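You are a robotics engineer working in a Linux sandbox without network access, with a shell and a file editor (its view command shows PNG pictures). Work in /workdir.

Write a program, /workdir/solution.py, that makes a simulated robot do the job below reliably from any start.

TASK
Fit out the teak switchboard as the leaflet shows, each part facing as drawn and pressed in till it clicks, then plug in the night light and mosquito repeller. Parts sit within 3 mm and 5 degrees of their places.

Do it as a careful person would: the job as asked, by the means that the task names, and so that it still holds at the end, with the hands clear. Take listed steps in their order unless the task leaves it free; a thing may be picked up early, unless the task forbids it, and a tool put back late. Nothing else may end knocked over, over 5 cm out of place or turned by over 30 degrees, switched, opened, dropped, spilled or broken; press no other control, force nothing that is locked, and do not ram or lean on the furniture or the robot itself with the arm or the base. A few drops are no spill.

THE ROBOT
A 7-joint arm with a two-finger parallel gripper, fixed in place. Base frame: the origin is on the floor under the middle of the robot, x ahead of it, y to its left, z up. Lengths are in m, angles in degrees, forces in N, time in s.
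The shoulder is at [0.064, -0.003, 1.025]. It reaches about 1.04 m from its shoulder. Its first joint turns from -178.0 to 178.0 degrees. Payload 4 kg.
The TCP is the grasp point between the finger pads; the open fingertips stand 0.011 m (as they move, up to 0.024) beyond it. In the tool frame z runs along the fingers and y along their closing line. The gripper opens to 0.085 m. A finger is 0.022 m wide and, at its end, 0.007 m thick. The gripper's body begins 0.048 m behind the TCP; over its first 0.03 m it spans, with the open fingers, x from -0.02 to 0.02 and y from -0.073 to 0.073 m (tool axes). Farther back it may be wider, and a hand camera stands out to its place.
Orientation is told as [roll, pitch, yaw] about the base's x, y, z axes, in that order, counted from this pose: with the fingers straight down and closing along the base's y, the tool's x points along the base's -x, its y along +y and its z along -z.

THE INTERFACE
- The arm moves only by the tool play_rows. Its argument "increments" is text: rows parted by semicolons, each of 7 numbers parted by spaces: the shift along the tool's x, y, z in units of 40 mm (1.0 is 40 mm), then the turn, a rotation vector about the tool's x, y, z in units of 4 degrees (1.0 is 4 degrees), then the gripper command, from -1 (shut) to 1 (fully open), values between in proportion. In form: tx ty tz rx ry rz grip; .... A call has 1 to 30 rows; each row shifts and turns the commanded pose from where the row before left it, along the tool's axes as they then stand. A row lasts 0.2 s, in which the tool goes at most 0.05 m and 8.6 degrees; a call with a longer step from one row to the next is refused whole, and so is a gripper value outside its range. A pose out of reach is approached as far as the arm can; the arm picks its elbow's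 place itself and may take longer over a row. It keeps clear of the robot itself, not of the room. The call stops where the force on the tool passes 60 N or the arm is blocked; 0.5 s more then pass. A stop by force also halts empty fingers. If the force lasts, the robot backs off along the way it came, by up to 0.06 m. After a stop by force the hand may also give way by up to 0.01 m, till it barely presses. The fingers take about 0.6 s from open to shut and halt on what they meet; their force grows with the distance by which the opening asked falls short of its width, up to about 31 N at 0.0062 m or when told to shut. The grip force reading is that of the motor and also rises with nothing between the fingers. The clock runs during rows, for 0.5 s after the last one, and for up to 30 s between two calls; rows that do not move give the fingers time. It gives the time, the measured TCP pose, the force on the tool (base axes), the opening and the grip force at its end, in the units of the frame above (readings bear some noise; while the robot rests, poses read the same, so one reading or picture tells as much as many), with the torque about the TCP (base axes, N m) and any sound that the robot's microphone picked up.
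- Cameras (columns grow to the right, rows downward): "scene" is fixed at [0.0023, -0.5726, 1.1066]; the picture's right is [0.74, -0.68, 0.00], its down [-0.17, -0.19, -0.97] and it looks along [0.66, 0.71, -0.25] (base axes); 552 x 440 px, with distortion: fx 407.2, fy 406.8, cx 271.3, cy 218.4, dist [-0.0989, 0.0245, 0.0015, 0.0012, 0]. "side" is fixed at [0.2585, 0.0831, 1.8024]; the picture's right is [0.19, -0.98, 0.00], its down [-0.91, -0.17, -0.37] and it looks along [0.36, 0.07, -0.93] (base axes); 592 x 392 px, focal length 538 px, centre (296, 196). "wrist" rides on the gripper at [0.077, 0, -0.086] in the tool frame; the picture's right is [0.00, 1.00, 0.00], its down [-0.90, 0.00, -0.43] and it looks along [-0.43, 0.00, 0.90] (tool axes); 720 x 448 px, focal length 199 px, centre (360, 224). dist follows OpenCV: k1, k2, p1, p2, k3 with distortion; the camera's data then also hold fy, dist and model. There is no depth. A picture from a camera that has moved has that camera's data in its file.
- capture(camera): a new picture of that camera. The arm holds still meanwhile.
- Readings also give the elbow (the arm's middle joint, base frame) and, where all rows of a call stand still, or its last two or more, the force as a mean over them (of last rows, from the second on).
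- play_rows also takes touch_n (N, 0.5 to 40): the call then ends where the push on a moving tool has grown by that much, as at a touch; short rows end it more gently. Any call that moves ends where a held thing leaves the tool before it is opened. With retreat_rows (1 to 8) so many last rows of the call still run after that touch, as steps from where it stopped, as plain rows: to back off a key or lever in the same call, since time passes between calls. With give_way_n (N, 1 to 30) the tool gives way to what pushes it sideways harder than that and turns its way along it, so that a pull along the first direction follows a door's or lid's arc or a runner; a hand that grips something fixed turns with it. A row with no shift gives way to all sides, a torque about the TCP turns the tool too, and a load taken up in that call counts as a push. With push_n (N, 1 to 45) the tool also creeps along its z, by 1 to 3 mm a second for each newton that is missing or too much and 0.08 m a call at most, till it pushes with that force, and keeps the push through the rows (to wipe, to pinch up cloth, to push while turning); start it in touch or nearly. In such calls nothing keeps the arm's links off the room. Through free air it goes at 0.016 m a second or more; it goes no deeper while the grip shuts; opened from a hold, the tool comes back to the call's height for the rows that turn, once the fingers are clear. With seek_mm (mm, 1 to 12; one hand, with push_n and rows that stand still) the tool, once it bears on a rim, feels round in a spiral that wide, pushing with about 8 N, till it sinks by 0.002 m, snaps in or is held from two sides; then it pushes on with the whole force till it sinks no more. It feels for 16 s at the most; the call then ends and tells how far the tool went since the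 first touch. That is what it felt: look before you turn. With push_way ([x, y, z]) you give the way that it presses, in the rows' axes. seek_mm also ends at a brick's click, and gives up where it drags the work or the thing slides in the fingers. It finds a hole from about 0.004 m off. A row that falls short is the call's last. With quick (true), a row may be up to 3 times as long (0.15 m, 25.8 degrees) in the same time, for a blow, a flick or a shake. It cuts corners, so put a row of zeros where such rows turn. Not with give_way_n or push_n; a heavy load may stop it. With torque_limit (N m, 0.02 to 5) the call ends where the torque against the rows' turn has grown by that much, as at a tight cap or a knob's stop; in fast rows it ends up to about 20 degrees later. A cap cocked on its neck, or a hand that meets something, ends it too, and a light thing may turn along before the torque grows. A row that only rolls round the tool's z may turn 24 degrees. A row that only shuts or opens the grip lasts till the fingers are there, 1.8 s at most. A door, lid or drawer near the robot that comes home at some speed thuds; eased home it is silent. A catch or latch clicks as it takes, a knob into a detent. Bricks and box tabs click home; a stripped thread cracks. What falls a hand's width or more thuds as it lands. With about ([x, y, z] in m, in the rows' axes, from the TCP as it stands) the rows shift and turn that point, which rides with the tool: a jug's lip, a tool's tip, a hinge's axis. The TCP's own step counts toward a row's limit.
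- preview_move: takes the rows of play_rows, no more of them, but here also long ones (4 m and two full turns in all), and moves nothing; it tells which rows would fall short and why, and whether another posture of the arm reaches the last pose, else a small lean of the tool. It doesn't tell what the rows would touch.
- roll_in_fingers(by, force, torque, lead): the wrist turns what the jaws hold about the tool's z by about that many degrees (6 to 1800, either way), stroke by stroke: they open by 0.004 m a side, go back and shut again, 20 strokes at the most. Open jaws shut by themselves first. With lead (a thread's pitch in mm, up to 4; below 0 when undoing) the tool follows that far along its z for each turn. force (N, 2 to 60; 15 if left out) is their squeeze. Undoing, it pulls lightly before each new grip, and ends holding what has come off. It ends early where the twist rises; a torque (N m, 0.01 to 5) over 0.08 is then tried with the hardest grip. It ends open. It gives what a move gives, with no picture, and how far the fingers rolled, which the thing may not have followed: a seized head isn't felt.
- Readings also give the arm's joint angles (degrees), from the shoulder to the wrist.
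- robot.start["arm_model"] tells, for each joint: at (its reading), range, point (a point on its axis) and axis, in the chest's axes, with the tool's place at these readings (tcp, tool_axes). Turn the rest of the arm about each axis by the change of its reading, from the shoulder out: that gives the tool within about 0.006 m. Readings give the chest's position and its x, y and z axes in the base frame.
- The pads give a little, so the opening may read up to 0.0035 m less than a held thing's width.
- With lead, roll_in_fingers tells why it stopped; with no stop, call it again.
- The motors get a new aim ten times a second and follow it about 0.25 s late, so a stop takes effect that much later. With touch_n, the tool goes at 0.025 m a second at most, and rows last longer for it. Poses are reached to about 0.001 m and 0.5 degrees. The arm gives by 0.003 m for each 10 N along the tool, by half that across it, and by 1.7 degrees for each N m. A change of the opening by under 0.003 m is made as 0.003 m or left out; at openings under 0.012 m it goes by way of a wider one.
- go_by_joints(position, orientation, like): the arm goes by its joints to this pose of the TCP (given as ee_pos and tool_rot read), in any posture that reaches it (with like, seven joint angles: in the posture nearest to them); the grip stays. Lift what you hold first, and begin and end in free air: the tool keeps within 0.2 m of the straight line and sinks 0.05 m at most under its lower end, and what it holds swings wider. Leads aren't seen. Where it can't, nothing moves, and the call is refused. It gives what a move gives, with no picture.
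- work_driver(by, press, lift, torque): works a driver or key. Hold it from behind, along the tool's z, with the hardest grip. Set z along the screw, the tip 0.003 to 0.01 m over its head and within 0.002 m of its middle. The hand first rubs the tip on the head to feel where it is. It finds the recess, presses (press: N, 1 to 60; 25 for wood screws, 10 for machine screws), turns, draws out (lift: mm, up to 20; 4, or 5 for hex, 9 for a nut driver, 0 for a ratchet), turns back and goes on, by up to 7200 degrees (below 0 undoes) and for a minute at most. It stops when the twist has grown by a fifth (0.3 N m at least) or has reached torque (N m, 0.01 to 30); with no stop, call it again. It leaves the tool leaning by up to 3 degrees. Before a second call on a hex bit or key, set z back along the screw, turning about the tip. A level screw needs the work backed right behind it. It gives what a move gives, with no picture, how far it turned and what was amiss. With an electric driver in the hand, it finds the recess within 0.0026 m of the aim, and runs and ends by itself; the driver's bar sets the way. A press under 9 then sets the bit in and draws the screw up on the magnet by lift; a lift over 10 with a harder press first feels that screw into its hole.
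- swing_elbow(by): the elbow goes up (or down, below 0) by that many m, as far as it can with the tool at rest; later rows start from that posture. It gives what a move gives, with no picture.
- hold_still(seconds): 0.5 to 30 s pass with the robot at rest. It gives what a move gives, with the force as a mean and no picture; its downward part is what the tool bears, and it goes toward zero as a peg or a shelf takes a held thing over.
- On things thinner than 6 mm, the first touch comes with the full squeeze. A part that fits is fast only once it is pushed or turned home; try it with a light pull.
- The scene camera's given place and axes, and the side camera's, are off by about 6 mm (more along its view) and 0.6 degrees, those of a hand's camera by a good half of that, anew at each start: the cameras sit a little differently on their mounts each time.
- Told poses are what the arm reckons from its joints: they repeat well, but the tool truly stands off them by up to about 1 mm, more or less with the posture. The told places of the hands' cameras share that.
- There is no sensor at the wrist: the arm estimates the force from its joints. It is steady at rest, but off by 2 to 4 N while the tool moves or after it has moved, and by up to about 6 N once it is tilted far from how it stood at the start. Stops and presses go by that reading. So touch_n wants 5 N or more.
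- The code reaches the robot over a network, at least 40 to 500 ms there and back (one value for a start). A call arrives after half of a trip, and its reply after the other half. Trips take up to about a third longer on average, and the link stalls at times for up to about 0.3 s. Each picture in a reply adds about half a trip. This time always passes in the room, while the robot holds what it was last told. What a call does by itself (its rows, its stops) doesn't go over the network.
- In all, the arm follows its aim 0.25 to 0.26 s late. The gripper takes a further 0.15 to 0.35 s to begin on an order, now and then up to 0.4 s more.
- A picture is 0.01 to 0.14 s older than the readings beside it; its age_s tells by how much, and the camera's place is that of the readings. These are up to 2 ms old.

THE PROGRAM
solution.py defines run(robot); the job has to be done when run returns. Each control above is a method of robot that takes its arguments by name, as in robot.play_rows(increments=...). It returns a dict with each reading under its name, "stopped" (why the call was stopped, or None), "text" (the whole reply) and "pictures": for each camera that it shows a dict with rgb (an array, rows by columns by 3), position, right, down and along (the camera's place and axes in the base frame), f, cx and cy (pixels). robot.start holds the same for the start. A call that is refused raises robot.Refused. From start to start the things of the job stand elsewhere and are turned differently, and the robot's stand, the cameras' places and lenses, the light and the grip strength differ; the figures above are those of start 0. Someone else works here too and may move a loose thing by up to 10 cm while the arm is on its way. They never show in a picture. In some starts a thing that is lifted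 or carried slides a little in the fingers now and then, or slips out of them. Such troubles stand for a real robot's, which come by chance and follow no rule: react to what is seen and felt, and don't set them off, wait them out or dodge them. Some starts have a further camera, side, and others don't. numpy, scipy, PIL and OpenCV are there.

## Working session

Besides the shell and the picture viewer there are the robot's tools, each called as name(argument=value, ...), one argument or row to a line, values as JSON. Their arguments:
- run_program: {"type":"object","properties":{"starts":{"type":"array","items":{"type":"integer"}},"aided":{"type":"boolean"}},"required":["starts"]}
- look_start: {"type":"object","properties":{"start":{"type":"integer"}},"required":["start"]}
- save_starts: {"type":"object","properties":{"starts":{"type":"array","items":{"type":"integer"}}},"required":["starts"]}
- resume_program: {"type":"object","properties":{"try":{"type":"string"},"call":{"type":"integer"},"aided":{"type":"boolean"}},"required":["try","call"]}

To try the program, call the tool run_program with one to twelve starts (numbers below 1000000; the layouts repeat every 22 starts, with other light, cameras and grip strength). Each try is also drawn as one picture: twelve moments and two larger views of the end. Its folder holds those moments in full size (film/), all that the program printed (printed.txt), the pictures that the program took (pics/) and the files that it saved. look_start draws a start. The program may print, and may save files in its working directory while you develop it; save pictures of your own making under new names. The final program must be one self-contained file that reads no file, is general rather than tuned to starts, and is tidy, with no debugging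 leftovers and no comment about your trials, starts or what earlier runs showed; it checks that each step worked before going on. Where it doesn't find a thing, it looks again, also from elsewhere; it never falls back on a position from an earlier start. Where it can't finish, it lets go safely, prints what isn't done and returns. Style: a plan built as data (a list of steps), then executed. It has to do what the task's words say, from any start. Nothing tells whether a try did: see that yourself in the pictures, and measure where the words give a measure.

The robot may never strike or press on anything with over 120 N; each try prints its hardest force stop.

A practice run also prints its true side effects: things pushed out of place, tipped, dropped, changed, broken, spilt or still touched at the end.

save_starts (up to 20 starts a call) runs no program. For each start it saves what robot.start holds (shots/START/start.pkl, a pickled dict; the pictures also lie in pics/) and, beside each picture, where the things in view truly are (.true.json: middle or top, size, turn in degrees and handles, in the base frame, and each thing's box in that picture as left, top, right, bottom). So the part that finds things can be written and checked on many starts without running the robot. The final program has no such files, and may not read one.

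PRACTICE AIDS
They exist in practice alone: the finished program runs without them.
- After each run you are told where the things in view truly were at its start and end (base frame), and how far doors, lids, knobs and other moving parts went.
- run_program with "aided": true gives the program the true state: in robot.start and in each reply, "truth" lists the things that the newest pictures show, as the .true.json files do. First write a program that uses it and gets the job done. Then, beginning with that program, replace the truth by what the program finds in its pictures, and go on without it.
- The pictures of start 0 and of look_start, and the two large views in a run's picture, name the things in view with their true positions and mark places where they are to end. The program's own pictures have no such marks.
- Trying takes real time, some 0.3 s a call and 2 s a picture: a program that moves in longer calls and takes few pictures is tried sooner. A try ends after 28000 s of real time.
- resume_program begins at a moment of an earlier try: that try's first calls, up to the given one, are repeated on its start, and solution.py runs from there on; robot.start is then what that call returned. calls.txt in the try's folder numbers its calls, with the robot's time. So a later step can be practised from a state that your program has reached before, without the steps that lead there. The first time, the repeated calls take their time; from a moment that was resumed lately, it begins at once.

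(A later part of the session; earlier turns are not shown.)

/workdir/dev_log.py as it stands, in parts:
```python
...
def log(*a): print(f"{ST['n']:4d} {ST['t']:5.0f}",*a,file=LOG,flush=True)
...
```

```bash
cd /workdir && awk '$1>=455 && $1<=500' runs/025_start141/log.txt | grep -v "board True" | cut -c1-160;  grep -c pop runs/02*/log.txt | grep -v ":0"; for r in runs/02[2-7]_*; do awk '/FITTED three/{f=1} /FITTED cover/{f=0} f' $r/log.txt | grep "touch\|heard\|let go" | awk '{printf "%s ", ($3=="let")?"z"$7$8:$4}'; echo; done | grep . | cut -c1-80 | paste - - | expand -t 70
```

```text
 459  1138     held d [ 0.6  0.  -1.3] [ 0.1 -0.7  0. ] true d [-0.5  0.2 -2.3] sh 0.72 ERR [ 0.2 -1.1 -1. ] tilt 0.5/1 yaw -89.7/90.0
 463  1147     held d [ 0.6  0.  -1.4] [ 0.1 -0.7  0. ] true d [-0.6 -0.4 -2.1] sh 0.71 ERR [-0.5 -1.2 -0.7] tilt 0.4/1 yaw -89.9/90.0
 465  1151     held d [ 0.6  0.  -1.4] [ 0.1 -0.7  0. ] true d [-0.  -0.1 -1.9] sh 0.73 ERR [-0.2 -0.6 -0.5] tilt 0.2/1 yaw -89.9/90.0
 465  1151       off [0. 0. 1.] 0.0
 466  1156       off [-0.2  0.1  1.2] 0.8
 468  1160 let go [-0.2  0.1  1.2 -0.3  0.7 -0.2] False
 474  1175   heard snap
 475  1176 touch 0.4
 479  1187   heard pop
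 480  1188   STOP play_rows stopped in row 1: the held thing left the tool; the commanded pose is now the measured one [-0.5, 1.5, 0.4]
 480  1188 touch 1.1
 487  1206   heard snap
 488  1207 touch 1.1
 489  1207 FITTED cover frame ERR [-0.6  0.1 -0.5] tilt 0.0/0 yaw -89.9/90.0 real 1018 cpu 154 pics 109
 497  1227     lead inf share 0.86
 497  1227 inspect regulator cap [ 334. -183.  -36.] moved [  1.3 136.2] ERR [-0.4 -0.4 -1.2] tilt 0.9/0 yaw -31.3/-173.0 True
 497  1227 plan 6.4 w 26 c 3.2 y [ 0. -1.  0.] 1 > 0 final [0. 0. 0.] ptilt 0
runs/025_start141/log.txt:1
z1.4-0.4 snap 1.2 1.2 1.3                                             snap z-0.1-1.5 0.5 1.0 0.4 
snap z0.1-3. 1.3 -0.6 -1.0                                            z0.30.7 snap 0.8 1.0 0.9 
snap z0.2-0.4 0.8 0.6 0.6                                             z-0.10.5 snap 1.1 1.2 1.2 
snap z0.3-0.5 1.1 0.5 0.9                                             snap z0.6-3.2 1.3 -1.4 -0.2 
snap z0.1-0.5 1.1 0.9 1.2                                             z0.51.3 snap -0.8 1.2 1.1 
z1.0.1 snap 0.5 1.2 0.3                                               z1.2-0.3 snap 0.4 pop 1.1 snap 1.1 
z1.3-0.4 snap 0.8 0.8 0.8                                             snap z-0.2-0.7 1.2 1.3 1.3 
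snap z-0.1-4.6 1.1 0.9 0.9                                            z0.80.4 snap 1.0 1.0 -0.2 
snap z0.1-4. 0.4 0.7 -0.9                                             snap z-2.40.3 1.3 1.4 1.3 
snap z0.2-1.7 0.7 0.3 1.0                                             snap z-0.8-0. 0.4 0.6 0.8 
z0.74. snap 0.5 1.3 0.7                                               snap z-0.1-4.5 1.1 -0.6 0.5 
z1.2-0.6 snap 1.2 1.2 1.1                                             z0.1-2.1 1.4 2.2 snap 0.6 0.5 awk: fatal: cannot open file `runs/023_start39/log.txt' for reading: No such file or directory
```

```bash
cd /workdir && grep -h "heard" runs/0*/log.txt | cut -c14- | sort | uniq -c; for r in runs/02[1-7]_*/log.txt; do echo -n "$(grep -c FITTED $r)/$(grep -c 'heard snap' $r) "; done; echo; python3 - <<'E'
import glob,re,collections,numpy as np
D=collections.defaultdict(list)
for f in sorted(glob.glob('runs/02[2-7]*/log.txt')):
    seq=[]
    for l in open(f):
        w=l[11:].strip()
        if w.startswith('bearings'): seq=[]
        if w.startswith('heard'): seq.append('S')
        if w.startswith('touch'): seq.append('t' if abs(float(w.split()[1]))<1.5 else 't%.0f'%float(w.split()[1]))
        if w.startswith('FITTED'): D[w[7:w.index('ERR')]].append(''.join(seq)); seq=[]
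for k,v in D.items(): print(k,dict(collections.Counter(v)))
E
```

```text
      4 heard pop
    447 heard snap
      1 heard thud
11/12 14/14 14/14 11/12 14/14 2/2 14/14 14/14 14/14 14/14 14/14 14/14 3/3 14/14 14/14 14/14 14/14 14/14 14/15 14/14 14/14 14/14 11/11 3/3 14/14 14/14 14/14 10/10 14/14 14/14 14/14 14/14 
rocker  {'St': 69, 'S': 23, 'St-2': 1, 'St2': 4, 'St3': 1, 'St-3': 1}
fuse module  {'St': 17, 'S': 7}
indicator  {'S': 10, 'St': 13, 'St2': 1}
fan regulator  {'S': 16, 'St': 8}
two-pin socket  {'S': 9, 'St': 15}
three-pin socket  {'St': 6, 'S': 18}
cover frame  {'Sttt': 22, 'StStSt': 1, 'tt2Stt': 1}
regulator cap  {'S': 22, 'St': 1}
fuse carrier  {'St': 23}
night light  {'S': 23}
mosquito repeller  {'S': 16, 'St': 7}
```

```bash
cd /workdir && ls && wc -l src/*.py && cat src/40_plan.py
```

```text
ana.py
b.sh
bak
cal.pkl
col.pkl
col.py
col2.py
dev_collect.py
dev_ins.py
dev_log.py
dev_res.py
dev_x.py
dev_y.py
dim0.py
dim1.py
dim2.py
dim3.py
dv.py
ed.py
grid.py
gt.pkl
gt.py
leaf.py
lib.py
pics
res.txt
rp.py
runs
shots
solution.py
src
start0
t1.py
t10.py
t11.py
t12.py
t2.py
t20.py
t21.py
t22.py
t23.py
t24.py
t25.py
t26.py
t27.py
t28.py
t29.py
t3.py
t30.py
t31.py
t32.py
t33.py
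t34.py
t35.py
t36.py
t37.py
t38.py
t39.py
t4.py
t40.py
t41.py
t42.py
t43.py
t44.py
t45.py
t5.py
t50.py
t51.py
t52.py
t53.py
t54.py
t55.py
t56.py
t57.py
t58.py
t59.py
t6.py
t60.py
t61.py
t62.py
t63.py
t7.py
t8.py
t9.py
tab.py
v
   95 src/00_head.py
   62 src/10_solid.py
   51 src/12_colour.py
  148 src/15_models.py
  532 src/20_vision.py
  163 src/30_arm.py
  213 src/40_plan.py
  241 src/50_look.py
  265 src/60_job.py
 1770 total


# ---------------------------------------------------------------- room to move

def hand_room(narrow, wide):
    """Boxes (middle, half size) round the hand between two openings; all but the fingers get room to spare."""
    both = np.reshape([hand_boxes(narrow), hand_boxes(wide)], (2, -1, 3, 2)) * MM
    low, high = both[..., 0].min(0), both[..., 1].max(0)
    half = (high - low) / 2
    half[4:] += 4 * MM
    return np.stack([(low + high) / 2, half], axis=1)


class Obstacles:
    """Things as boxes."""

    def __init__(self, things):
        solids = [(thing.pose, solid) for thing in things for solid in thing.model.solids if not solid.mark]
        self.middles = np.reshape([apply(at, solid.middle) for at, solid in solids], (-1, 3))
        self.axes = np.reshape([at[:3, :3] for at, _ in solids], (-1, 3, 3))
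        self.halves = np.reshape([solid.half for _, solid in solids], (-1, 3))
        self.extents = np.einsum("mij,mj->mi", abs(self.axes), self.halves)

    def gaps(self, tools, rooms, way=np.zeros(3), far=0.012):
        """For each tool pose the least gap, up to far, that boxes riding with it leave while it goes a way."""
        rooms = np.broadcast_to(rooms, (len(tools), *rooms.shape[-3:]))
        way, gaps = np.broadcast_to(way, (len(tools), 3)) / 2, np.full(len(tools), far)
        middles = np.einsum("nij,nkj->nki", tools[:, :3, :3], rooms[:, :, 0]) + (tools[:, :3, 3] + way)[:, None]
        extents = np.einsum("nij,nkj->nki", abs(tools[:, :3, :3]), rooms[:, :, 1]) + abs(way)[:, None] + far
        for middle, axes, half, extent in zip(self.middles, self.axes, self.halves, self.extents):
            n, k = np.nonzero(np.all(abs(middles - middle) < extents + extent, axis=2))
            if len(n):
                edges = tools[n, :3, :3].transpose(0, 2, 1) @ axes
                across = np.cross(np.eye(3)[:, None], edges[:, None]).reshape(-1, 9, 3)
                normals = unit(np.concatenate([np.eye(3) + 0 * edges, edges, across + 1e-7 * Z], axis=1))
                between_middles = abs(normals @ ((middles[n, k] - middle) @ axes)[..., None])
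                own = abs(normals @ edges.transpose(0, 2, 1)) @ rooms[n, k, 1, :, None]
                swept = abs(normals @ (way[n] @ axes)[..., None])
                np.minimum.at(gaps, n, ((between_middles - own - swept)[..., 0] - abs(normals) @ half).max(1))
        return gaps


# ---------------------------------------------------------------- ways to hold and to turn a part

class Grasps:
    """Ways to hold a part: the tool's poses in the part's frame, the widths held, the openings to come with."""

    def __init__(self, rows):
        self.rows = rows
        self.poses, self.widths, self.openings, self.costs = map(np.array, zip(*rows))
        pairs = list(zip(self.widths.round(4), self.openings.round(4)))
        rooms = {pair: hand_room(*pair) for pair in set(pairs)}
        self.rooms = np.array([rooms[pair] for pair in pairs])


FINGER_PLAY = 9 * MM
PLANE = np.array(list(itertools.product(range(-31, 32, 2), [0], range(-41, 24, 2)))) * MM


def pinches(model, anchor, rotation, offsets):
    """For fingertips at some offsets from an anchor point: the tool's pose, the width held, the opening to come
    with, the area pinched flat, how far the two contacts lie out of line, and their distance from the anchor."""
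    solids, reliefs = [solid for solid in model.solids if not solid.mark], []
    for eye in (10 * Y, -10 * Y):
        nearness = cast(solids, anchor + rotation @ eye, (PLANE - eye) @ rotation.T)[1]
        reliefs.append(10 - 10 / np.maximum(nearness, 0.5))
    points = (model.points - anchor) @ rotation
    for tip in offsets:
        beyond = np.maximum(abs(PLANE[:, 0] - tip[0]) - 11 * MM, PLANE[:, 2] - tip[2])
        inner, standing, outer = (np.array([r[beyond < by * MM].max() for r in reliefs]) for by in (-2.9, 0.1, 2.1))
        if inner.min() > 0 and np.all(outer - inner < 2.5 * MM) and tip[2] - points[:, 2].min() < 0.06:
            left, right = ((beyond < 0.1 * MM) & (r > top - 0.7 * MM) for r, top in zip(reliefs, standing))
            width, middle = standing.sum(), (standing[0] - standing[1]) / 2
            skew = np.linalg.norm(PLANE[left, None] - PLANE[right], axis=2).min()
            yield (pose(anchor + rotation @ (tip + middle * Y - fingertip(width) * Z), rotation), width,
                   2 * abs(points[:, 1] - middle).max() + FINGER_PLAY, np.sum(left & right) * (2 * MM) ** 2, skew,
                   np.linalg.norm(PLANE[left].mean(0) + PLANE[right].mean(0)) / 2)


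@cache
def grasps_of(name, rough=False):
    """Grasps square on a part's sides; or rough ones, askew or end to end, that will do to move it."""
    model, rows = MODELS[name], []
    if name == FRAME:
        width = 2 * model.high[1]
        return Grasps([(pose([side * 52 * MM, 0, fingertip(width) + height * MM], aim(90 - 90 * side)), width,
                        width + FINGER_PLAY, 0.2 * height) for side in (1, -1) for height in (2.5, 4.5)])
    anchors = [s.middle for s in model.solids if s.half.min() > 3.9 * MM and s.rounding < 10 * MM]
    offsets = np.array(list(itertools.product((-6, 0, 6), [0], (-4, -1, 1.2, 3.2, 5.2, 8, 11)))) * MM
    square = [(Y, aim(0)), (X, aim(90))]
    ways = [(axis, R @ turn(X, by)) for axis, R in square for by in (-24, -12, 12, 24)] + [(Z, turn(X, 90))]
    for (axis, R), anchor, angle in itertools.product(ways if rough else square, anchors, range(0, 360, 15 if rough else 10)):
        rows += pinches(model, anchor, turn(axis, angle) @ R, offsets)
    flipped, found = pose(rotation=turn(Z, 180)), []
    for tool, width, opening, area, skew, lever in rows:
        if opening < 0.08 and (skew < 0.3 * width if rough else area > 70 * MM ** 2):
            cost = 4 * ramp(area / MM ** 2, 280, 40) + lever / (8 * MM) + 12 * skew / width
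            found += [(tool, width, opening, cost), (tool @ flipped, width, opening, cost)]
    return Grasps(found)


@cache
def rests_of(name):
    """The ways to lay a part on the plane z = 0, about the origin: the pose to let go in and the pose it then takes."""
    model = MODELS[name]
    centre = np.average([s.middle for s in model.solids], axis=0, weights=[s.half.prod() for s in model.solids])
    broad, pins = bool(model.high[0] > 18 * MM), sum(solid.colour == "brass" for solid in model.solids)
    lying = [max((turn(axis, tilt) for tilt in range(72, 109)), key=lambda R: ((model.points - centre) @ R[2]).min())
             for axis in [Y, -Y] + [X, -X] * broad]
    pairs = [(R, R) for R in lying + [np.eye(3)] * (pins != 2)]
    pairs += [(R @ turn(Z, by), R) for R in lying for by in (-57, 57)] * (pins == 2)
    return [[pose(-R @ model.middle * [1, 1, 0] - Z * (model.points @ R[2]).min(), R) for R in pair] for pair in pairs]


def way_out(tools):
    """The direction nearest to straight up in which the fingers slide off a thing between them."""
    closing = tools[..., :3, 1]
    return unit(Z - closing * closing[..., 2:])


Move = namedtuple("Move", "cost grasp place final")
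NO_MOVE = Move(np.inf, None, None, False)


class Planner:
    """Chooses how to take a part and where to put it: in its seat, or on the mat to be taken in another way."""

    HANDLING = 8

    def __init__(self, kinematics, name, bench, firm, loose):
        self.kinematics, self.name, self.bench, self.things = kinematics, name, bench, firm + loose
        self.firm, self.loose, self.grasps = Obstacles(firm), Obstacles(loose), grasps_of(name)

    def costs(self, grasps, at, steep=62, leeway=5):
        """What it costs to have the hand on the part at a pose, for each grasp; the hand may lean only so far."""
        tools, costs = at @ grasps.poses, np.full(len(grasps.poses), np.inf)
        tilt = np.degrees(np.arccos(-tools[:, 2, 2].clip(-1, 1)))
        chosen = np.flatnonzero((tilt < steep + leeway) & (abs(tools[:, 2, 1]) < 0.6))
        if len(chosen):
            tools, way = tools[chosen], 0.05 * way_out(tools[chosen])
            above = tools.copy()
            above[:, :3, 3] += way
            firm, loose = (things.gaps(tools, grasps.rooms[chosen], way) / MM for things in (self.firm, self.loose))
            costs[chosen] = (grasps.costs[chosen] + 5 * (tilt[chosen] / steep) ** 3
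                             + np.maximum(self.kinematics.strain(tools), self.kinematics.strain(above))
                             + np.where(firm > 0, 2 * ramp(firm, 4, 1.2) + 16 * ramp(firm, 1.2, 0), np.inf)
                             + np.where(loose > -6, 3 * ramp(loose, 8, 1) + 60 * ramp(loose, 1, -6), np.inf))
        return costs

    def seatings(self, grasps, seat, slack, leeway=7):
        """For each grasp the cost of seating the part and the pose at which to let go of it, up to slack too high."""
        choices = list(itertools.product(MODELS[self.name].same, np.arange(0, slack + 0.1, 2)))
        places = np.array([seat @ pose(Z * height * MM) @ same for same, height in choices])
        costs = np.array([self.costs(grasps, place, 47, leeway) + 0.25 * up for place, (_, up) in zip(places, choices)])
        return costs.min(0), places[costs.argmin(0)]

    def stages(self, near):
        """Ways to lay the part down at a few free spots of the mat, each as a pair of poses like those of rests_of."""
        x, y = np.meshgrid(np.arange(-400, 401, 20), np.arange(-140, 101, 20))
        points = apply(self.bench, np.c_[x.ravel(), y.ravel(), np.full(x.size, MAT_Z)] * MM)
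        standing = Obstacles([Thing("stands", STANDS, self.bench), *(t for t in self.things if t.name != "bench")])
        free = standing.gaps(np.array([pose(point) for point in points]), np.array([[0.03 * Z, 0.03 * Z]]), far=0.07)
        merit = np.where(free > MODELS[self.name].radius + 4 * MM, free, -np.inf)
        reach = np.linalg.norm((points - self.kinematics.shoulder)[:, :2], axis=1)
        merit -= 0.02 * np.linalg.norm(points - near, axis=1) + 0.15 * abs(reach - 0.55)
        found = []
        while len(found) < 3 and merit.max() > -np.inf:
            found.append(points[merit.argmax()])
            merit[np.linalg.norm(points - found[-1], axis=1) < 0.08] = -np.inf
        return [pose(point, turn(Z, heading)) @ rest for point in found for heading in range(0, 360, 30)
                for rest in np.array(rests_of(self.name))]

    def choose(self, grasps, taking, seat, slack, now, direct=True):
        """The first move of the cheapest way to seat the part from its pose, given the cost of each grasp on it."""
        usable = np.flatnonzero(taking < taking.min() + 25)
        if not len(usable):
            return NO_MOVE
        grasps, taking, moves = Grasps([grasps.rows[k] for k in usable]), taking[usable], [NO_MOVE]
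        if direct:
            seating, places = self.seatings(grasps, seat, slack)
            best = (taking + seating).argmin()
            moves.append(Move(taking[best] + seating[best], grasps.rows[best], places[best], True))
        if self.name != FRAME and moves[-1].cost > taking.min() + self.HANDLING + 4:
            stages = [(place, rest) for place, rest in self.stages(now[:3, 3])
                      if min(np.dot(apart(now @ same, rest), [500, 1]) for same in MODELS[self.name].same) > 25]
            laying, retaking = np.zeros((2, len(stages), len(self.grasps.rows)))
            for k, (place, rest) in enumerate(stages):
                retaking[k] = self.costs(self.grasps, rest, leeway=1)
                laying[k] = retaking[k] if np.allclose(place, rest) else self.costs(self.grasps, place, leeway=1)
            to_go = (retaking + self.seatings(self.grasps, seat, slack, leeway=4)[0]).min(1, initial=1e3)
            for _ in range(2):
                onward = (laying + to_go[:, None]).min(0, initial=1e3) + self.HANDLING
                to_go = np.minimum(to_go, (retaking + onward).min(1, initial=1e3))
            for (place, rest), later in zip(stages, to_go):
                total = taking + self.costs(grasps, place, leeway=1 if len(taking) > 1 else 15)
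                toppling = 3 * (not np.allclose(place, rest))
                moves.append(Move(total.min() + self.HANDLING + toppling + later, grasps.rows[total.argmin()], place, False))
        return min(moves, key=lambda move: move.cost)

    def fetch(self, part, seat, slack, failed, direct=True):
        """The best move from where a part lies; tool poses that have failed are shunned."""
        best = NO_MOVE
        for rough in (False, True):
            grasps = grasps_of(self.name, rough)
            taking = self.costs(grasps, part.pose) + 6 * rough
            for tool in failed:
                others = inverse(tool) @ part.pose @ grasps.poses
                taking += 8 * ((np.linalg.norm(others[:, :3, 3], axis=1) < 0.02) & (others[:, 2, 2] > 0.95))
            best = min(best, self.choose(grasps, taking, seat, slack, part.pose, direct and not rough),
                       key=lambda move: move.cost)
            if best.cost < np.inf and taking.min() < 8 or self.name == FRAME:
                break
        return best
```

```bash
cd /workdir && cat src/60_job.py
```

```text
# ---------------------------------------------------------------- the work

# A seat's level over the case's top; then, as heights over the seat: where the part meets the mouth, below which it
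# has surely found its way in, and up to which it may be let go before it is pressed home. All in mm.
Fitting = namedtuple("Fitting", "level entry inside slack")
Press = namedtuple("Press", "x opening top")
Step = namedtuple("Step", "part slot fitting presses")

# Where to try for the seat's mouth, in mm along the pads (the less certain way) and along their closing line.
FEELING_ABOUT = ((0, 0), (0, 0), (1.7, 0), (-1.7, 0), (0, 1.5), (0, -1.5), (3.4, 0), (-3.4, 0))


class Fitter(Lookout):
    """Fetches the parts and fits them."""

    def __init__(self, robot, plan):
        super().__init__(robot, [step.part for step in plan])
        self.failed, self.grasp, self.taken_at, self.pressings, self.latched = [], None, None, 0, False

    def seat(self, step):
        return self.board.pose @ pose(np.array([SLOT_X[step.slot - 1] if step.slot else 0, 0, step.fitting.level]) * MM)

    def offset(self, step, at):
        """How a part's pose differs from its seat: the shift (mm) along the board's axes and the angle."""
        seat = self.seat(step)
        angles = [np.degrees(np.arccos(at[2, 2].clip(-1, 1)))] * (step.part == CAP)
        angles += [apart(seat @ same, at)[1] for same in MODELS[step.part].same]
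        return apply(inverse(seat), at[:3, 3]) / MM, min(angles)

    def planner(self, name, but=None):
        return Planner(self.arm.kinematics, name, self.bench, self.firm(), [t for t in self.loose if t is not but])

    def present_grasp(self):
        return Grasps([(inverse(self.held.pose), *self.grasp[1:])])

    def pick(self, part, views, grasp):
        """Look once more from just over the part, take it and lift it."""
        arm, (hold, width, opening, _) = self.arm, grasp
        tool = part.pose @ hold
        self.failed.append(tool)
        up = way_out(tool)
        self.travel(shifted(tool, 0.045 * up))
        view, others = self.snap(), self.things(part)
        if not still_there(part, [view], others):
            raise self.miss(part)
        self.renew(part, fit(part, [*views, view], others, spread(2, 3), reaches=(3, 2)))
        part = self.loose[0]
        tool, obstacles = part.pose @ hold, Obstacles(others)
        roomy = [more for more in (0.008, 0.004) if opening + more < 0.085
                 and obstacles.gaps(tool[None], hand_room(width, opening + more), 0.05 * up)[0] > 1.5 * MM]
        arm.open_to(opening + max(roomy, default=0))
        arm.glide(shifted(tool, 0.03 * up), tool, step=4 * MM, touch_n=9)
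        if apart(arm.tool, tool)[0] > 3 * MM:
            arm.glide(shifted(tool, 0.05 * up))
            raise Trouble(f"the fingers met something on their way to the {part.name}")
        arm.open_to(0)
        if not width - 7 * MM < arm.opening < width + 3 * MM:
            arm.open_to(opening)
            arm.glide(shifted(tool, 0.05 * up))
            raise Trouble(f"the fingers missed the {part.name}")
        self.failed.pop()
        self.loose.remove(part)
        hold = hold @ pose(apply(inverse(tool), arm.tool[:3, 3]) * [1, 0, 1])
        self.held, self.grasp, self.taken_at = part.at(inverse(hold)), (hold, *grasp[1:]), part.pose
        arm.glide(shifted(arm.tool, 0.02 * up), shifted(arm.tool, 0.05 * up), step=0.01)

    def look_at_held(self):
        """See how the held part sits in the fingers. Returns it as it is in the room, and the view."""
        name, view = self.held.name, self.snap()
        if self.arm.opening < self.grasp[1] - 9 * MM:
            self.held, self.stale = None, True
            raise Trouble(f"the {name} slipped out of the fingers")
        guesses = [self.held.at(view.tool @ at) for at in (inverse(self.grasp[0]), self.held.pose)]
        part = fit_held(guesses, view, [self.board])[0]
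        self.held = part.at(inverse(view.tool) @ part.pose)
        view.cover(part)
        return part, view

    def let_go(self):
        arm, part = self.arm, self.held.at(self.arm.tool @ self.held.pose)
        arm.open_to(self.grasp[2] - MM)
        self.held = None
        self.loose.insert(0, part)
        arm.glide(shifted(arm.tool, 0.05 * way_out(arm.tool)), step=0.012)
        return part

    def lay_down(self, place):
        """Set the held part on the mat until it touches, and let go."""
        self.travel(shifted(place, 0.04 * Z) @ inverse(self.held.pose))
        part, view = self.look_at_held()
        self.check_neighbours(part.middle, [view])
        if self.planner(part.name).costs(self.present_grasp(), shifted(place, 5 * MM * Z), leeway=15)[0] == np.inf:
            lowest = [apply(at, part.model.points)[:, 2].min() for at in (place, part.pose)]
            place = shifted(part.pose, Z * (lowest[0] - lowest[1]))
        self.arm.glide(*(shifted(place, Z * up) @ inverse(self.held.pose) for up in (0.025, -6 * MM)),
                       step=4 * MM, rest=0, touch_n=6)
        return self.let_go()

    def release_height(self, step, seated):
        """How high (mm) over its seat the part, as it is held, has to be let go for the hand to touch nothing."""
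        planner, grasp = self.planner(step.part), self.present_grasp()
        heights = np.arange(min(step.fitting.slack + 2, step.fitting.inside - 0.5) + 1)
        costs = [planner.costs(grasp, shifted(seated, Z * height * MM), 47, 18)[0] + 0.25 * height for height in heights]
        if min(costs) == np.inf:
            raise Trouble(f"the {step.part} has shifted too far in the fingers")
        return heights[np.argmin(costs)]

    def line_up(self, step, same, aside, board):
        """Hold the part just over its seat's mouth, lined up by sight. Returns the pose it is to go down to."""
        views = []
        for attempt in range(4):
            part, view = self.look_at_held()
            views, self.board = [*views, view], board
            if not self.follow_board(views):
                self.stale = True
                raise Trouble("the switchboard is not where it was")
            seated = shifted(self.seat(step) @ same, turn(Z, heading_of(view.tool[:3, 1]) - 90) @ [*aside, 0] * MM)
            lowest = shifted(seated, Z * self.release_height(step, self.seat(step) @ same) * MM)
            over = shifted(seated, Z * (step.fitting.entry + 5) * MM)
            if attempt and abs(apply(over, part.model.points) - apply(part.pose, part.model.points))[:, :2].max() < 0.6 * MM:
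                break
            self.arm.settle(over @ inverse(self.held.pose))
        return lowest

    def insert(self, step, place):
        """Let the held part into its seat as far as the fingers can go with it, and let go."""
        arm, (_, entry, inside, _), board = self.arm, step.fitting, self.board
        same = min(MODELS[step.part].same, key=lambda T: apart(self.seat(step) @ T, place)[1])
        self.travel(shifted(place, Z * (entry + 18) * MM) @ inverse(self.held.pose))
        for aside in FEELING_ABOUT:
            lowest = self.line_up(step, same, aside, board)
            over, release, arm.clicked, self.pressings = arm.tool, self.offset(step, lowest)[0][2], False, 0
            for _ in range(3):
                arm.glide(shifted(lowest, -4 * MM * Z) @ inverse(self.held.pose), step=2 * MM, rest=0, touch_n=11)
                height = self.offset(step, arm.tool @ self.held.pose)[0][2]
                if not max(release, inside - 1.5) < height < entry - 2.5:
                    break
            if arm.clicked or height < inside:
                if not arm.clicked and (release < 0.5 or not step.presses):
                    arm.glide(shifted(arm.tool, -0.035 * Z), step=3 * MM, rest=0, touch_n=30)
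                self.latched = arm.clicked
                return self.let_go()
            arm.glide(over, step=5 * MM)
        raise Trouble(f"the {step.part} does not go in")

    def press_home(self, step, part):
        """Press on both ends of the part with the fingertips, and hear or feel that it is all the way in."""
        self.pressings += 1
        for press in step.presses:
            spot = self.seat(step) @ pose(np.array([press.x, 0, press.top]) * MM)
            for force in (28, 40):
                self.arm.clicked = False
                height = self.touch(spot, press.opening * MM, (step.fitting.entry + 4) * MM, force)
                self.latched |= self.arm.clicked
                part.pose = shifted(part.pose, Z * (spot[2, 3] - press.top * MM + max(height, 0) - part.pose[2, 3]))
                if abs(height) < (3.5 if self.arm.clicked else 1.5) * MM:
                    break
            else:
                raise Trouble(f"the {step.part} is not home")

    def shows_seated(self, step, part):
        """Whether a new picture shows the part in its seat."""
        views = [self.snap()]
        self.follow_board(views)
        return still_there(part.at(self.seat(step)), views, self.things(part))

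    def book(self, step, part):
        """From now on count the part as a piece of the board."""
        by = apply(inverse(self.board.pose), self.seat(step)[:3, 3])
        self.board.model = Model(self.board.model.solids + [solid.moved(by) for solid in part.model.solids])
        self.loose.remove(part)
        self.wanted.remove(step.part)

    def advance(self, step, part):
        """Bring a part one move nearer to its seat. Returns it once it is seen to be home."""
        part, views, sure = self.inspect(part)
        shift, angle = self.offset(step, part.pose)
        started = np.hypot(*shift[:2]) < 3 and shift[2] < step.fitting.inside + 1.5 and angle < 8
        if started and shift[2] < (3 if self.latched else 1.5) and (self.pressings or self.latched and step.part != FRAME):
            return part
        self.latched &= started
        if not self.latched and (not started or self.pressings > 1 or not step.presses):
            direct = sure and (step.part != CAP or part.pose[2, 2] > 0.95)
            move = self.planner(step.part, part).fetch(part, self.seat(step), step.fitting.slack * (not started),
                                                       self.failed, direct)
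            if not move.grasp:
                self.loose.append(self.loose.pop(0))
                raise Trouble(f"there is no room to take the {step.part}")
            self.pick(part, views, move.grasp)
            if not move.final:
                self.lay_down(move.place)
                return None
            part = self.insert(step, move.place)
        if not self.latched or step.part == FRAME or self.offset(step, part.pose)[0][2] > 3:
            self.press_home(step, part)
        if not (self.latched or step.presses) or not self.shows_seated(step, part):
            raise Trouble(f"the {step.part} may not be home")
        return part

    def free_hand(self, step):
        """Put down whatever the hand still holds: at a free spot, or else where it came from."""
        if self.held:
            move = self.planner(step.part).choose(self.present_grasp(), np.zeros(1), self.seat(step),
                                                  step.fitting.slack, self.arm.tool @ self.held.pose, direct=False)
            self.lay_down(move.place if move.grasp else self.taken_at)

    def carry_out(self, step):
        troubles, self.pressings, self.latched = 0, 0, False
        for _ in range(14):
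            try:
                if not self.oriented:
                    self.get_bearings()
                self.free_hand(step)
                if self.stale or not self.known(step.part):
                    self.survey(step.part, (0, -40, 40, -70, 20)[troubles % 5], afresh=troubles > 2)
                if not self.known(step.part):
                    raise Trouble(f"the {step.part} is nowhere to be seen")
                fitted = self.advance(step, self.known(step.part)[0])
                if fitted:
                    return self.book(step, fitted)
            except Trouble as trouble:
                print(f"{step.part}: {trouble}")
                troubles += 1
                self.stale |= troubles % 3 == 0
        raise Trouble(f"the {step.part} could not be fitted")

    def stand_clear(self):
        """Set down what the hand may still hold, and raise it."""
        if self.held:
            with suppress(Trouble):
                self.lay_down(self.taken_at)
        self.arm.open_to(0.085)
        self.arm.glide(self.arm.kinematics.raised(self.arm.tool, max(self.arm.tool[2, 3] + 0.03, 1.0)))


# ---------------------------------------------------------------- the plan

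MODULE, RIM, KNOB = Fitting(0, 20, 14.5, 10), Fitting(0, 18, 8, 0), Fitting(16, 11, 5.5, 2)
FUSE, LAMP, PLUG = Fitting(16, 14, 8.5, 8), Fitting(16, 14, 8.5, 0), Fitting(16, 14, 8.5, 4)
PLAN = [
    *(Step("rocker", slot, MODULE, [Press(0, 39, 16)]) for slot in (3, 4, 6, 8)),
    Step("fuse module", 1, MODULE, [Press(0, 33, 16)]),
    Step("indicator", 2, MODULE, [Press(0, 34, 16)]),
    Step("fan regulator", 5, MODULE, [Press(0, 33, 16)]),
    Step("two-pin socket", 7, MODULE, [Press(0, 33, 16)]),
    Step("three-pin socket", 9, MODULE, [Press(0, 33, 16)]),
    Step(FRAME, None, RIM, [Press(x, 49, 12) for x in (0, -110, 110)]),
    Step(CAP, 5, KNOB, [Press(0, 13, 18)]),
    Step("fuse carrier", 1, FUSE, [Press(0, 20, 24)]),
    Step("night light", 7, LAMP, []),
    Step("mosquito repeller", 9, PLUG, [Press(0, 13, 36)]),
]


def run(robot):
    fitter, to_do = Fitter(robot, PLAN), list(PLAN)
    try:
        while to_do:
            fitter.carry_out(to_do[0])
            to_do.pop(0)
    except Trouble as trouble:
        print(f"Stopped: {trouble}. Not done: {', '.join(step.part for step in to_do)}.")
    fitter.stand_clear()
```

```bash
cd /workdir && cat src/30_arm.py && cat src/00_head.py
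```

```text
# ---------------------------------------------------------------- arm

TOOL_ZERO = np.diag([-1.0, 1.0, -1.0])


def read_pose(reading):
    rotation = Rotation.from_euler("xyz", reading["tool_rot"], degrees=True).as_matrix()
    return pose(reading["ee_pos"], rotation @ TOOL_ZERO)


def aim(heading, lean=0.0):
    """Tool axes: fingers down, the camera on the side of the heading, the fingers leaning that way (degrees)."""
    return turn(Z, heading) @ turn(Y, -lean) @ np.diag([1.0, -1.0, -1.0])


class Kinematics:
    """The arm's joints, from the model that the robot gives at the start."""

    def __init__(self, start):
        model = start["arm_model"]
        self.zero, self.limits = np.radians(model["at"]), np.radians(model["range"])
        self.points = np.array(model["point"]) + start["chest position"]
        self.axes = unit(np.array(model["axis"]))
        self.cross = np.array([np.cross(np.eye(3), axis) for axis in self.axes])
        self.tool = read_pose(start)
        self.shoulder = self.points[1]
        self.upper = np.linalg.norm(self.points[3] - self.points[1])
        self.fore = np.linalg.norm(self.points[5] - self.points[3])
        self.hand = np.linalg.norm(self.tool[:3, 3] - self.points[5])

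    def forward(self, joints):
        T, points, axes = np.eye(4), [], []
        for point, axis, K, angle in zip(self.points, self.axes, self.cross, joints - self.zero):
            points.append(apply(T, point))
            axes.append(T[:3, :3] @ axis)
            R = np.eye(3) + np.sin(angle) * K + (1 - np.cos(angle)) * K @ K
            T = T @ pose(point - R @ point, R)
        return T @ self.tool, np.array(points), np.array(axes)

    def postures(self, goals):
        """For many tool poses, nearly the joints that reach them with the elbow up."""
        wrist = goals[:, :3, 3] - self.hand * goals[:, :3, 2] - self.shoulder
        span = np.linalg.norm(wrist, axis=1)
        bend = np.arccos(np.clip((span ** 2 - self.upper ** 2 - self.fore ** 2) / (2 * self.upper * self.fore), -1, 1))
        swing = np.arctan2(wrist[:, 1], wrist[:, 0])
        lift = np.arccos(wrist[:, 2] / span) - np.arcsin(self.fore * np.sin(bend) / span)
        R = Rotation.from_euler("ZY", np.c_[swing, lift + bend]).inv().as_matrix() @ goals[:, :3, :3]
        return np.c_[swing, lift, 0 * lift, bend, -np.arctan2(R[:, 1, 2], R[:, 0, 2]),
                     np.arccos(R[:, 2, 2].clip(-1, 1)), np.arctan2(R[:, 2, 1], R[:, 2, 0])]

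    def strain(self, goals):
        """A cost for poses near the joints' ends or with a straight wrist; infinite for those out of reach."""
        bend, roll, pitch, spin = np.degrees(abs(self.postures(goals)[:, 3:])).T
        twist = np.minimum(np.maximum(roll, spin), 180 - np.minimum(roll, spin))
        cost = 2 * (ramp(bend, 35, 15) + ramp(bend, 125, 138) + ramp(pitch, 100, 110)) + 5 * ramp(pitch, 30, 8)
        return np.where((bend > 15) & (bend < 138) & (pitch < 110) & (twist < 168), cost + 4 * ramp(twist, 155, 168), np.inf)

    def raised(self, goal, height):
        """The pose lifted to a height, and drawn in if the arm does not reach that far up there."""
        up, inward = shifted(goal, Z * max(0, height - goal[2, 3])), unit((self.shoulder - goal[:3, 3]) * [1, 1, 0])
        tries = np.array([shifted(up, inward * by) for by in np.arange(0, 0.1, 0.01)])
        return tries[np.isfinite(self.strain(tries)).argmax()]

    def solve(self, goal, near):
        """The joints for a pose that are nearest to the given ones and well within their ranges, or None."""
        straight, found = self.postures(goal[None])[0], []
        for joints in (straight, straight * [1, 1, 1, 1, 1, -1, 1] + [0, 0, 0, 0, np.pi, 0, np.pi]):
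            joints = self.polish(joints, goal)
            if joints is not None:
                spare = np.degrees(np.ptp(self.limits, axis=1) / 2 - abs(joints - self.limits.mean(1)))
                if spare.min() > 3:
                    way = abs(joints - near) @ [1, 1, 1, 1, 1, 1, 0.3] + abs(joints[4])
                    found.append((way + 20 * ramp(spare[[4, 6]].min(), 15, 3), joints))
        return min(found, key=lambda pair: pair[0])[1] if found else None

    def polish(self, joints, goal):
        for _ in range(12):
            reached, points, axes = self.forward(joints)
            twist = Rotation.from_matrix(goal[:3, :3] @ reached[:3, :3].T).as_rotvec()
            error = np.r_[goal[:3, 3] - reached[:3, 3], 0.3 * twist]
            if np.linalg.norm(error) < 3e-4:
                return wrap(joints)
            J = np.vstack([np.cross(axes, reached[:3, 3] - points).T, 0.3 * axes.T]) * [1, 1, 0.3, 1, 1, 1, 1]
            joints = joints + J.T @ np.linalg.solve(J @ J.T + 1e-5 * np.eye(6), error) * [1, 1, 0.3, 1, 1, 1, 1]
        return None


def wrap(angle):
    return (angle + np.pi) % (2 * np.pi) - np.pi


class Arm:
    """The robot's controls in terms of tool poses."""

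    def __init__(self, robot):
        self.robot, self.kinematics, self.grip, self.clicked = robot, Kinematics(robot.start), 1.0, False
        self.take(robot.start)

    def take(self, reading):
        self.reading, self.tool = reading, read_pose(reading)
        self.joints, self.opening = np.radians(reading["joint angles"]), reading["opening"]
        self.clicked |= any(word in str(reading.get("heard")) for word in ("snap", "click"))
        return reading

    def rows(self, start, goal, step):
        distance, angle = apart(start, goal)
        count = int(max(1, np.ceil(distance / step), np.ceil(angle / min(8.0, 1 + 500 * step))))
        poses = [between(start, goal, i / count) for i in range(count + 1)]
        return [to_twist(inverse(a) @ b) for a, b in zip(poses, poses[1:])]

    def play(self, rows, **options):
        """Play rows of shift and turn; tell whether they were stopped."""
        scale = np.repeat([1 / 0.04, np.degrees(1) / 4], 3)
        lines = [" ".join(f"{v:.5f}" for v in (*(row * scale), self.grip)) for row in rows]
        for first in range(0, len(lines), 30):
            try:
                reading = self.robot.play_rows(increments="; ".join(lines[first:first + 30]), **options)
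            except self.robot.Refused as refusal:
                raise Trouble(f"a move was refused: {refusal}") from refusal
            if self.take(reading)["stopped"]:
                return True
        return False

    def glide(self, *goals, step=0.03, rest=1, **options):
        """Go along straight lines; tell whether something stopped the tool."""
        poses = [self.tool, *goals]
        rows = [row for a, b in zip(poses, poses[1:]) for row in self.rows(a, b, step)]
        return self.play(rows + [np.zeros(6)] * rest, **options)

    def settle(self, goal, lift=6 * MM):
        """Come to a pose exactly. The joints stick on tiny moves, so each try comes down from above."""
        for _ in range(3):
            self.glide(shifted(goal, Z * lift), goal, step=2 * MM, rest=2)
            off = goal[:3, 3] - self.tool[:3, 3]
            if np.linalg.norm(off[:2]) < 0.35 * MM and abs(off[2]) < MM and apart(goal, self.tool)[1] < 0.5:
                return
        self.expect_at(goal, 3 * MM, 2.5)

    def swing(self, goal, joints, halvings=3):
        """Go by the joints; a way that bulges too much for the robot to take at once is gone in halves."""
        angles = Rotation.from_matrix(goal[:3, :3] @ TOOL_ZERO).as_euler("xyz", degrees=True)
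        try:
            return self.take(self.robot.go_by_joints(position=goal[:3, 3].tolist(), orientation=angles.tolist(),
                                                     like=np.degrees(joints).tolist()))["stopped"]
        except self.robot.Refused as refusal:
            if not halvings:
                raise Trouble(f"a move was refused: {refusal}") from refusal
        middle = (self.joints + joints) / 2
        return self.swing(self.kinematics.forward(middle)[0], middle, halvings - 1) or self.swing(goal, joints, halvings - 1)

    def expect_at(self, goal, distance, angle):
        if np.any(np.greater(apart(self.tool, goal), (distance, angle))):
            raise Trouble("the arm does not get where it is sent")

    def must(self, stopped):
        if stopped:
            raise Trouble(f"the arm was stopped: {self.reading['stopped']}")

    def open_to(self, opening):
        grip = float(np.clip(opening / 0.0425 - 1, -1, 1))
        if grip != self.grip:
            self.grip = grip
            self.play([np.zeros(6)])
"""Fit out the teak switchboard as the leaflet shows, then plug in the night light and the mosquito repeller.

The hand camera finds the board and the loose parts by fitting shape models to its pictures. Each part is
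fetched (and laid down and taken anew until it can be held the right way), lined up over its place by sight,
let in, pressed home and checked. The order of the work is the list PLAN at the end of the file.
Models are given in millimetres, all else in metres; poses are 4 x 4 matrices in the robot's base frame.
"""
import itertools
from collections import Counter, namedtuple
from contextlib import suppress
from copy import copy
from functools import cache, cached_property

import cv2
import numpy as np
from scipy.ndimage import gaussian_filter
from scipy.optimize import linear_sum_assignment
from scipy.spatial import ConvexHull
from scipy.spatial.transform import Rotation

MM = 0.001
X, Y, Z = np.eye(3)


class Trouble(Exception):
    """Something did not go as meant; the text says what."""


# ---------------------------------------------------------------- poses

def pose(position=(0, 0, 0), rotation=None):
    T = np.eye(4)
    T[:3, 3] = position
    if rotation is not None:
        T[:3, :3] = rotation
    return T


def turn(axis, degrees):
    return Rotation.from_rotvec(np.asarray(axis, float) * np.radians(degrees)).as_matrix()


def inverse(T):
    return pose(-T[:3, :3].T @ T[:3, 3], T[:3, :3].T)


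def apply(T, points):
    return np.asarray(points) @ T[:3, :3].T + T[:3, 3]


def shifted(T, by):
    return pose(by) @ T


def from_twist(twist):
    return pose(twist[:3], Rotation.from_rotvec(twist[3:]).as_matrix())


def to_twist(T):
    return np.r_[T[:3, 3], Rotation.from_matrix(T[:3, :3]).as_rotvec()]


def heading_of(direction):
    return np.degrees(np.arctan2(direction[1], direction[0]))


def level(T, height):
    return pose([*T[:2, 3], height], turn(Z, heading_of(T[:3, 0])))


def apart(A, B):
    """Distance (m) and angle (degrees) between two poses."""
    twist = to_twist(inverse(A) @ B)
    return np.linalg.norm(twist[:3]), np.degrees(np.linalg.norm(twist[3:]))


def between(A, B, share):
    return A @ from_twist(to_twist(inverse(A) @ B) * share)


def unit(v):
    return v / np.linalg.norm(v, axis=-1, keepdims=True)


def ramp(value, start, end):
    """0 at the start and before it, 1 at the end and beyond."""
    return np.clip((value - start) / (end - start), 0, 1)


def sphere_points(n):
    k = np.arange(n) + 0.5
    z, a = 1 - 2 * k / n, np.pi * (1 + 5 ** 0.5) * k
    return np.c_[np.sqrt(1 - z * z) * np.cos(a), np.sqrt(1 - z * z) * np.sin(a), z]
```

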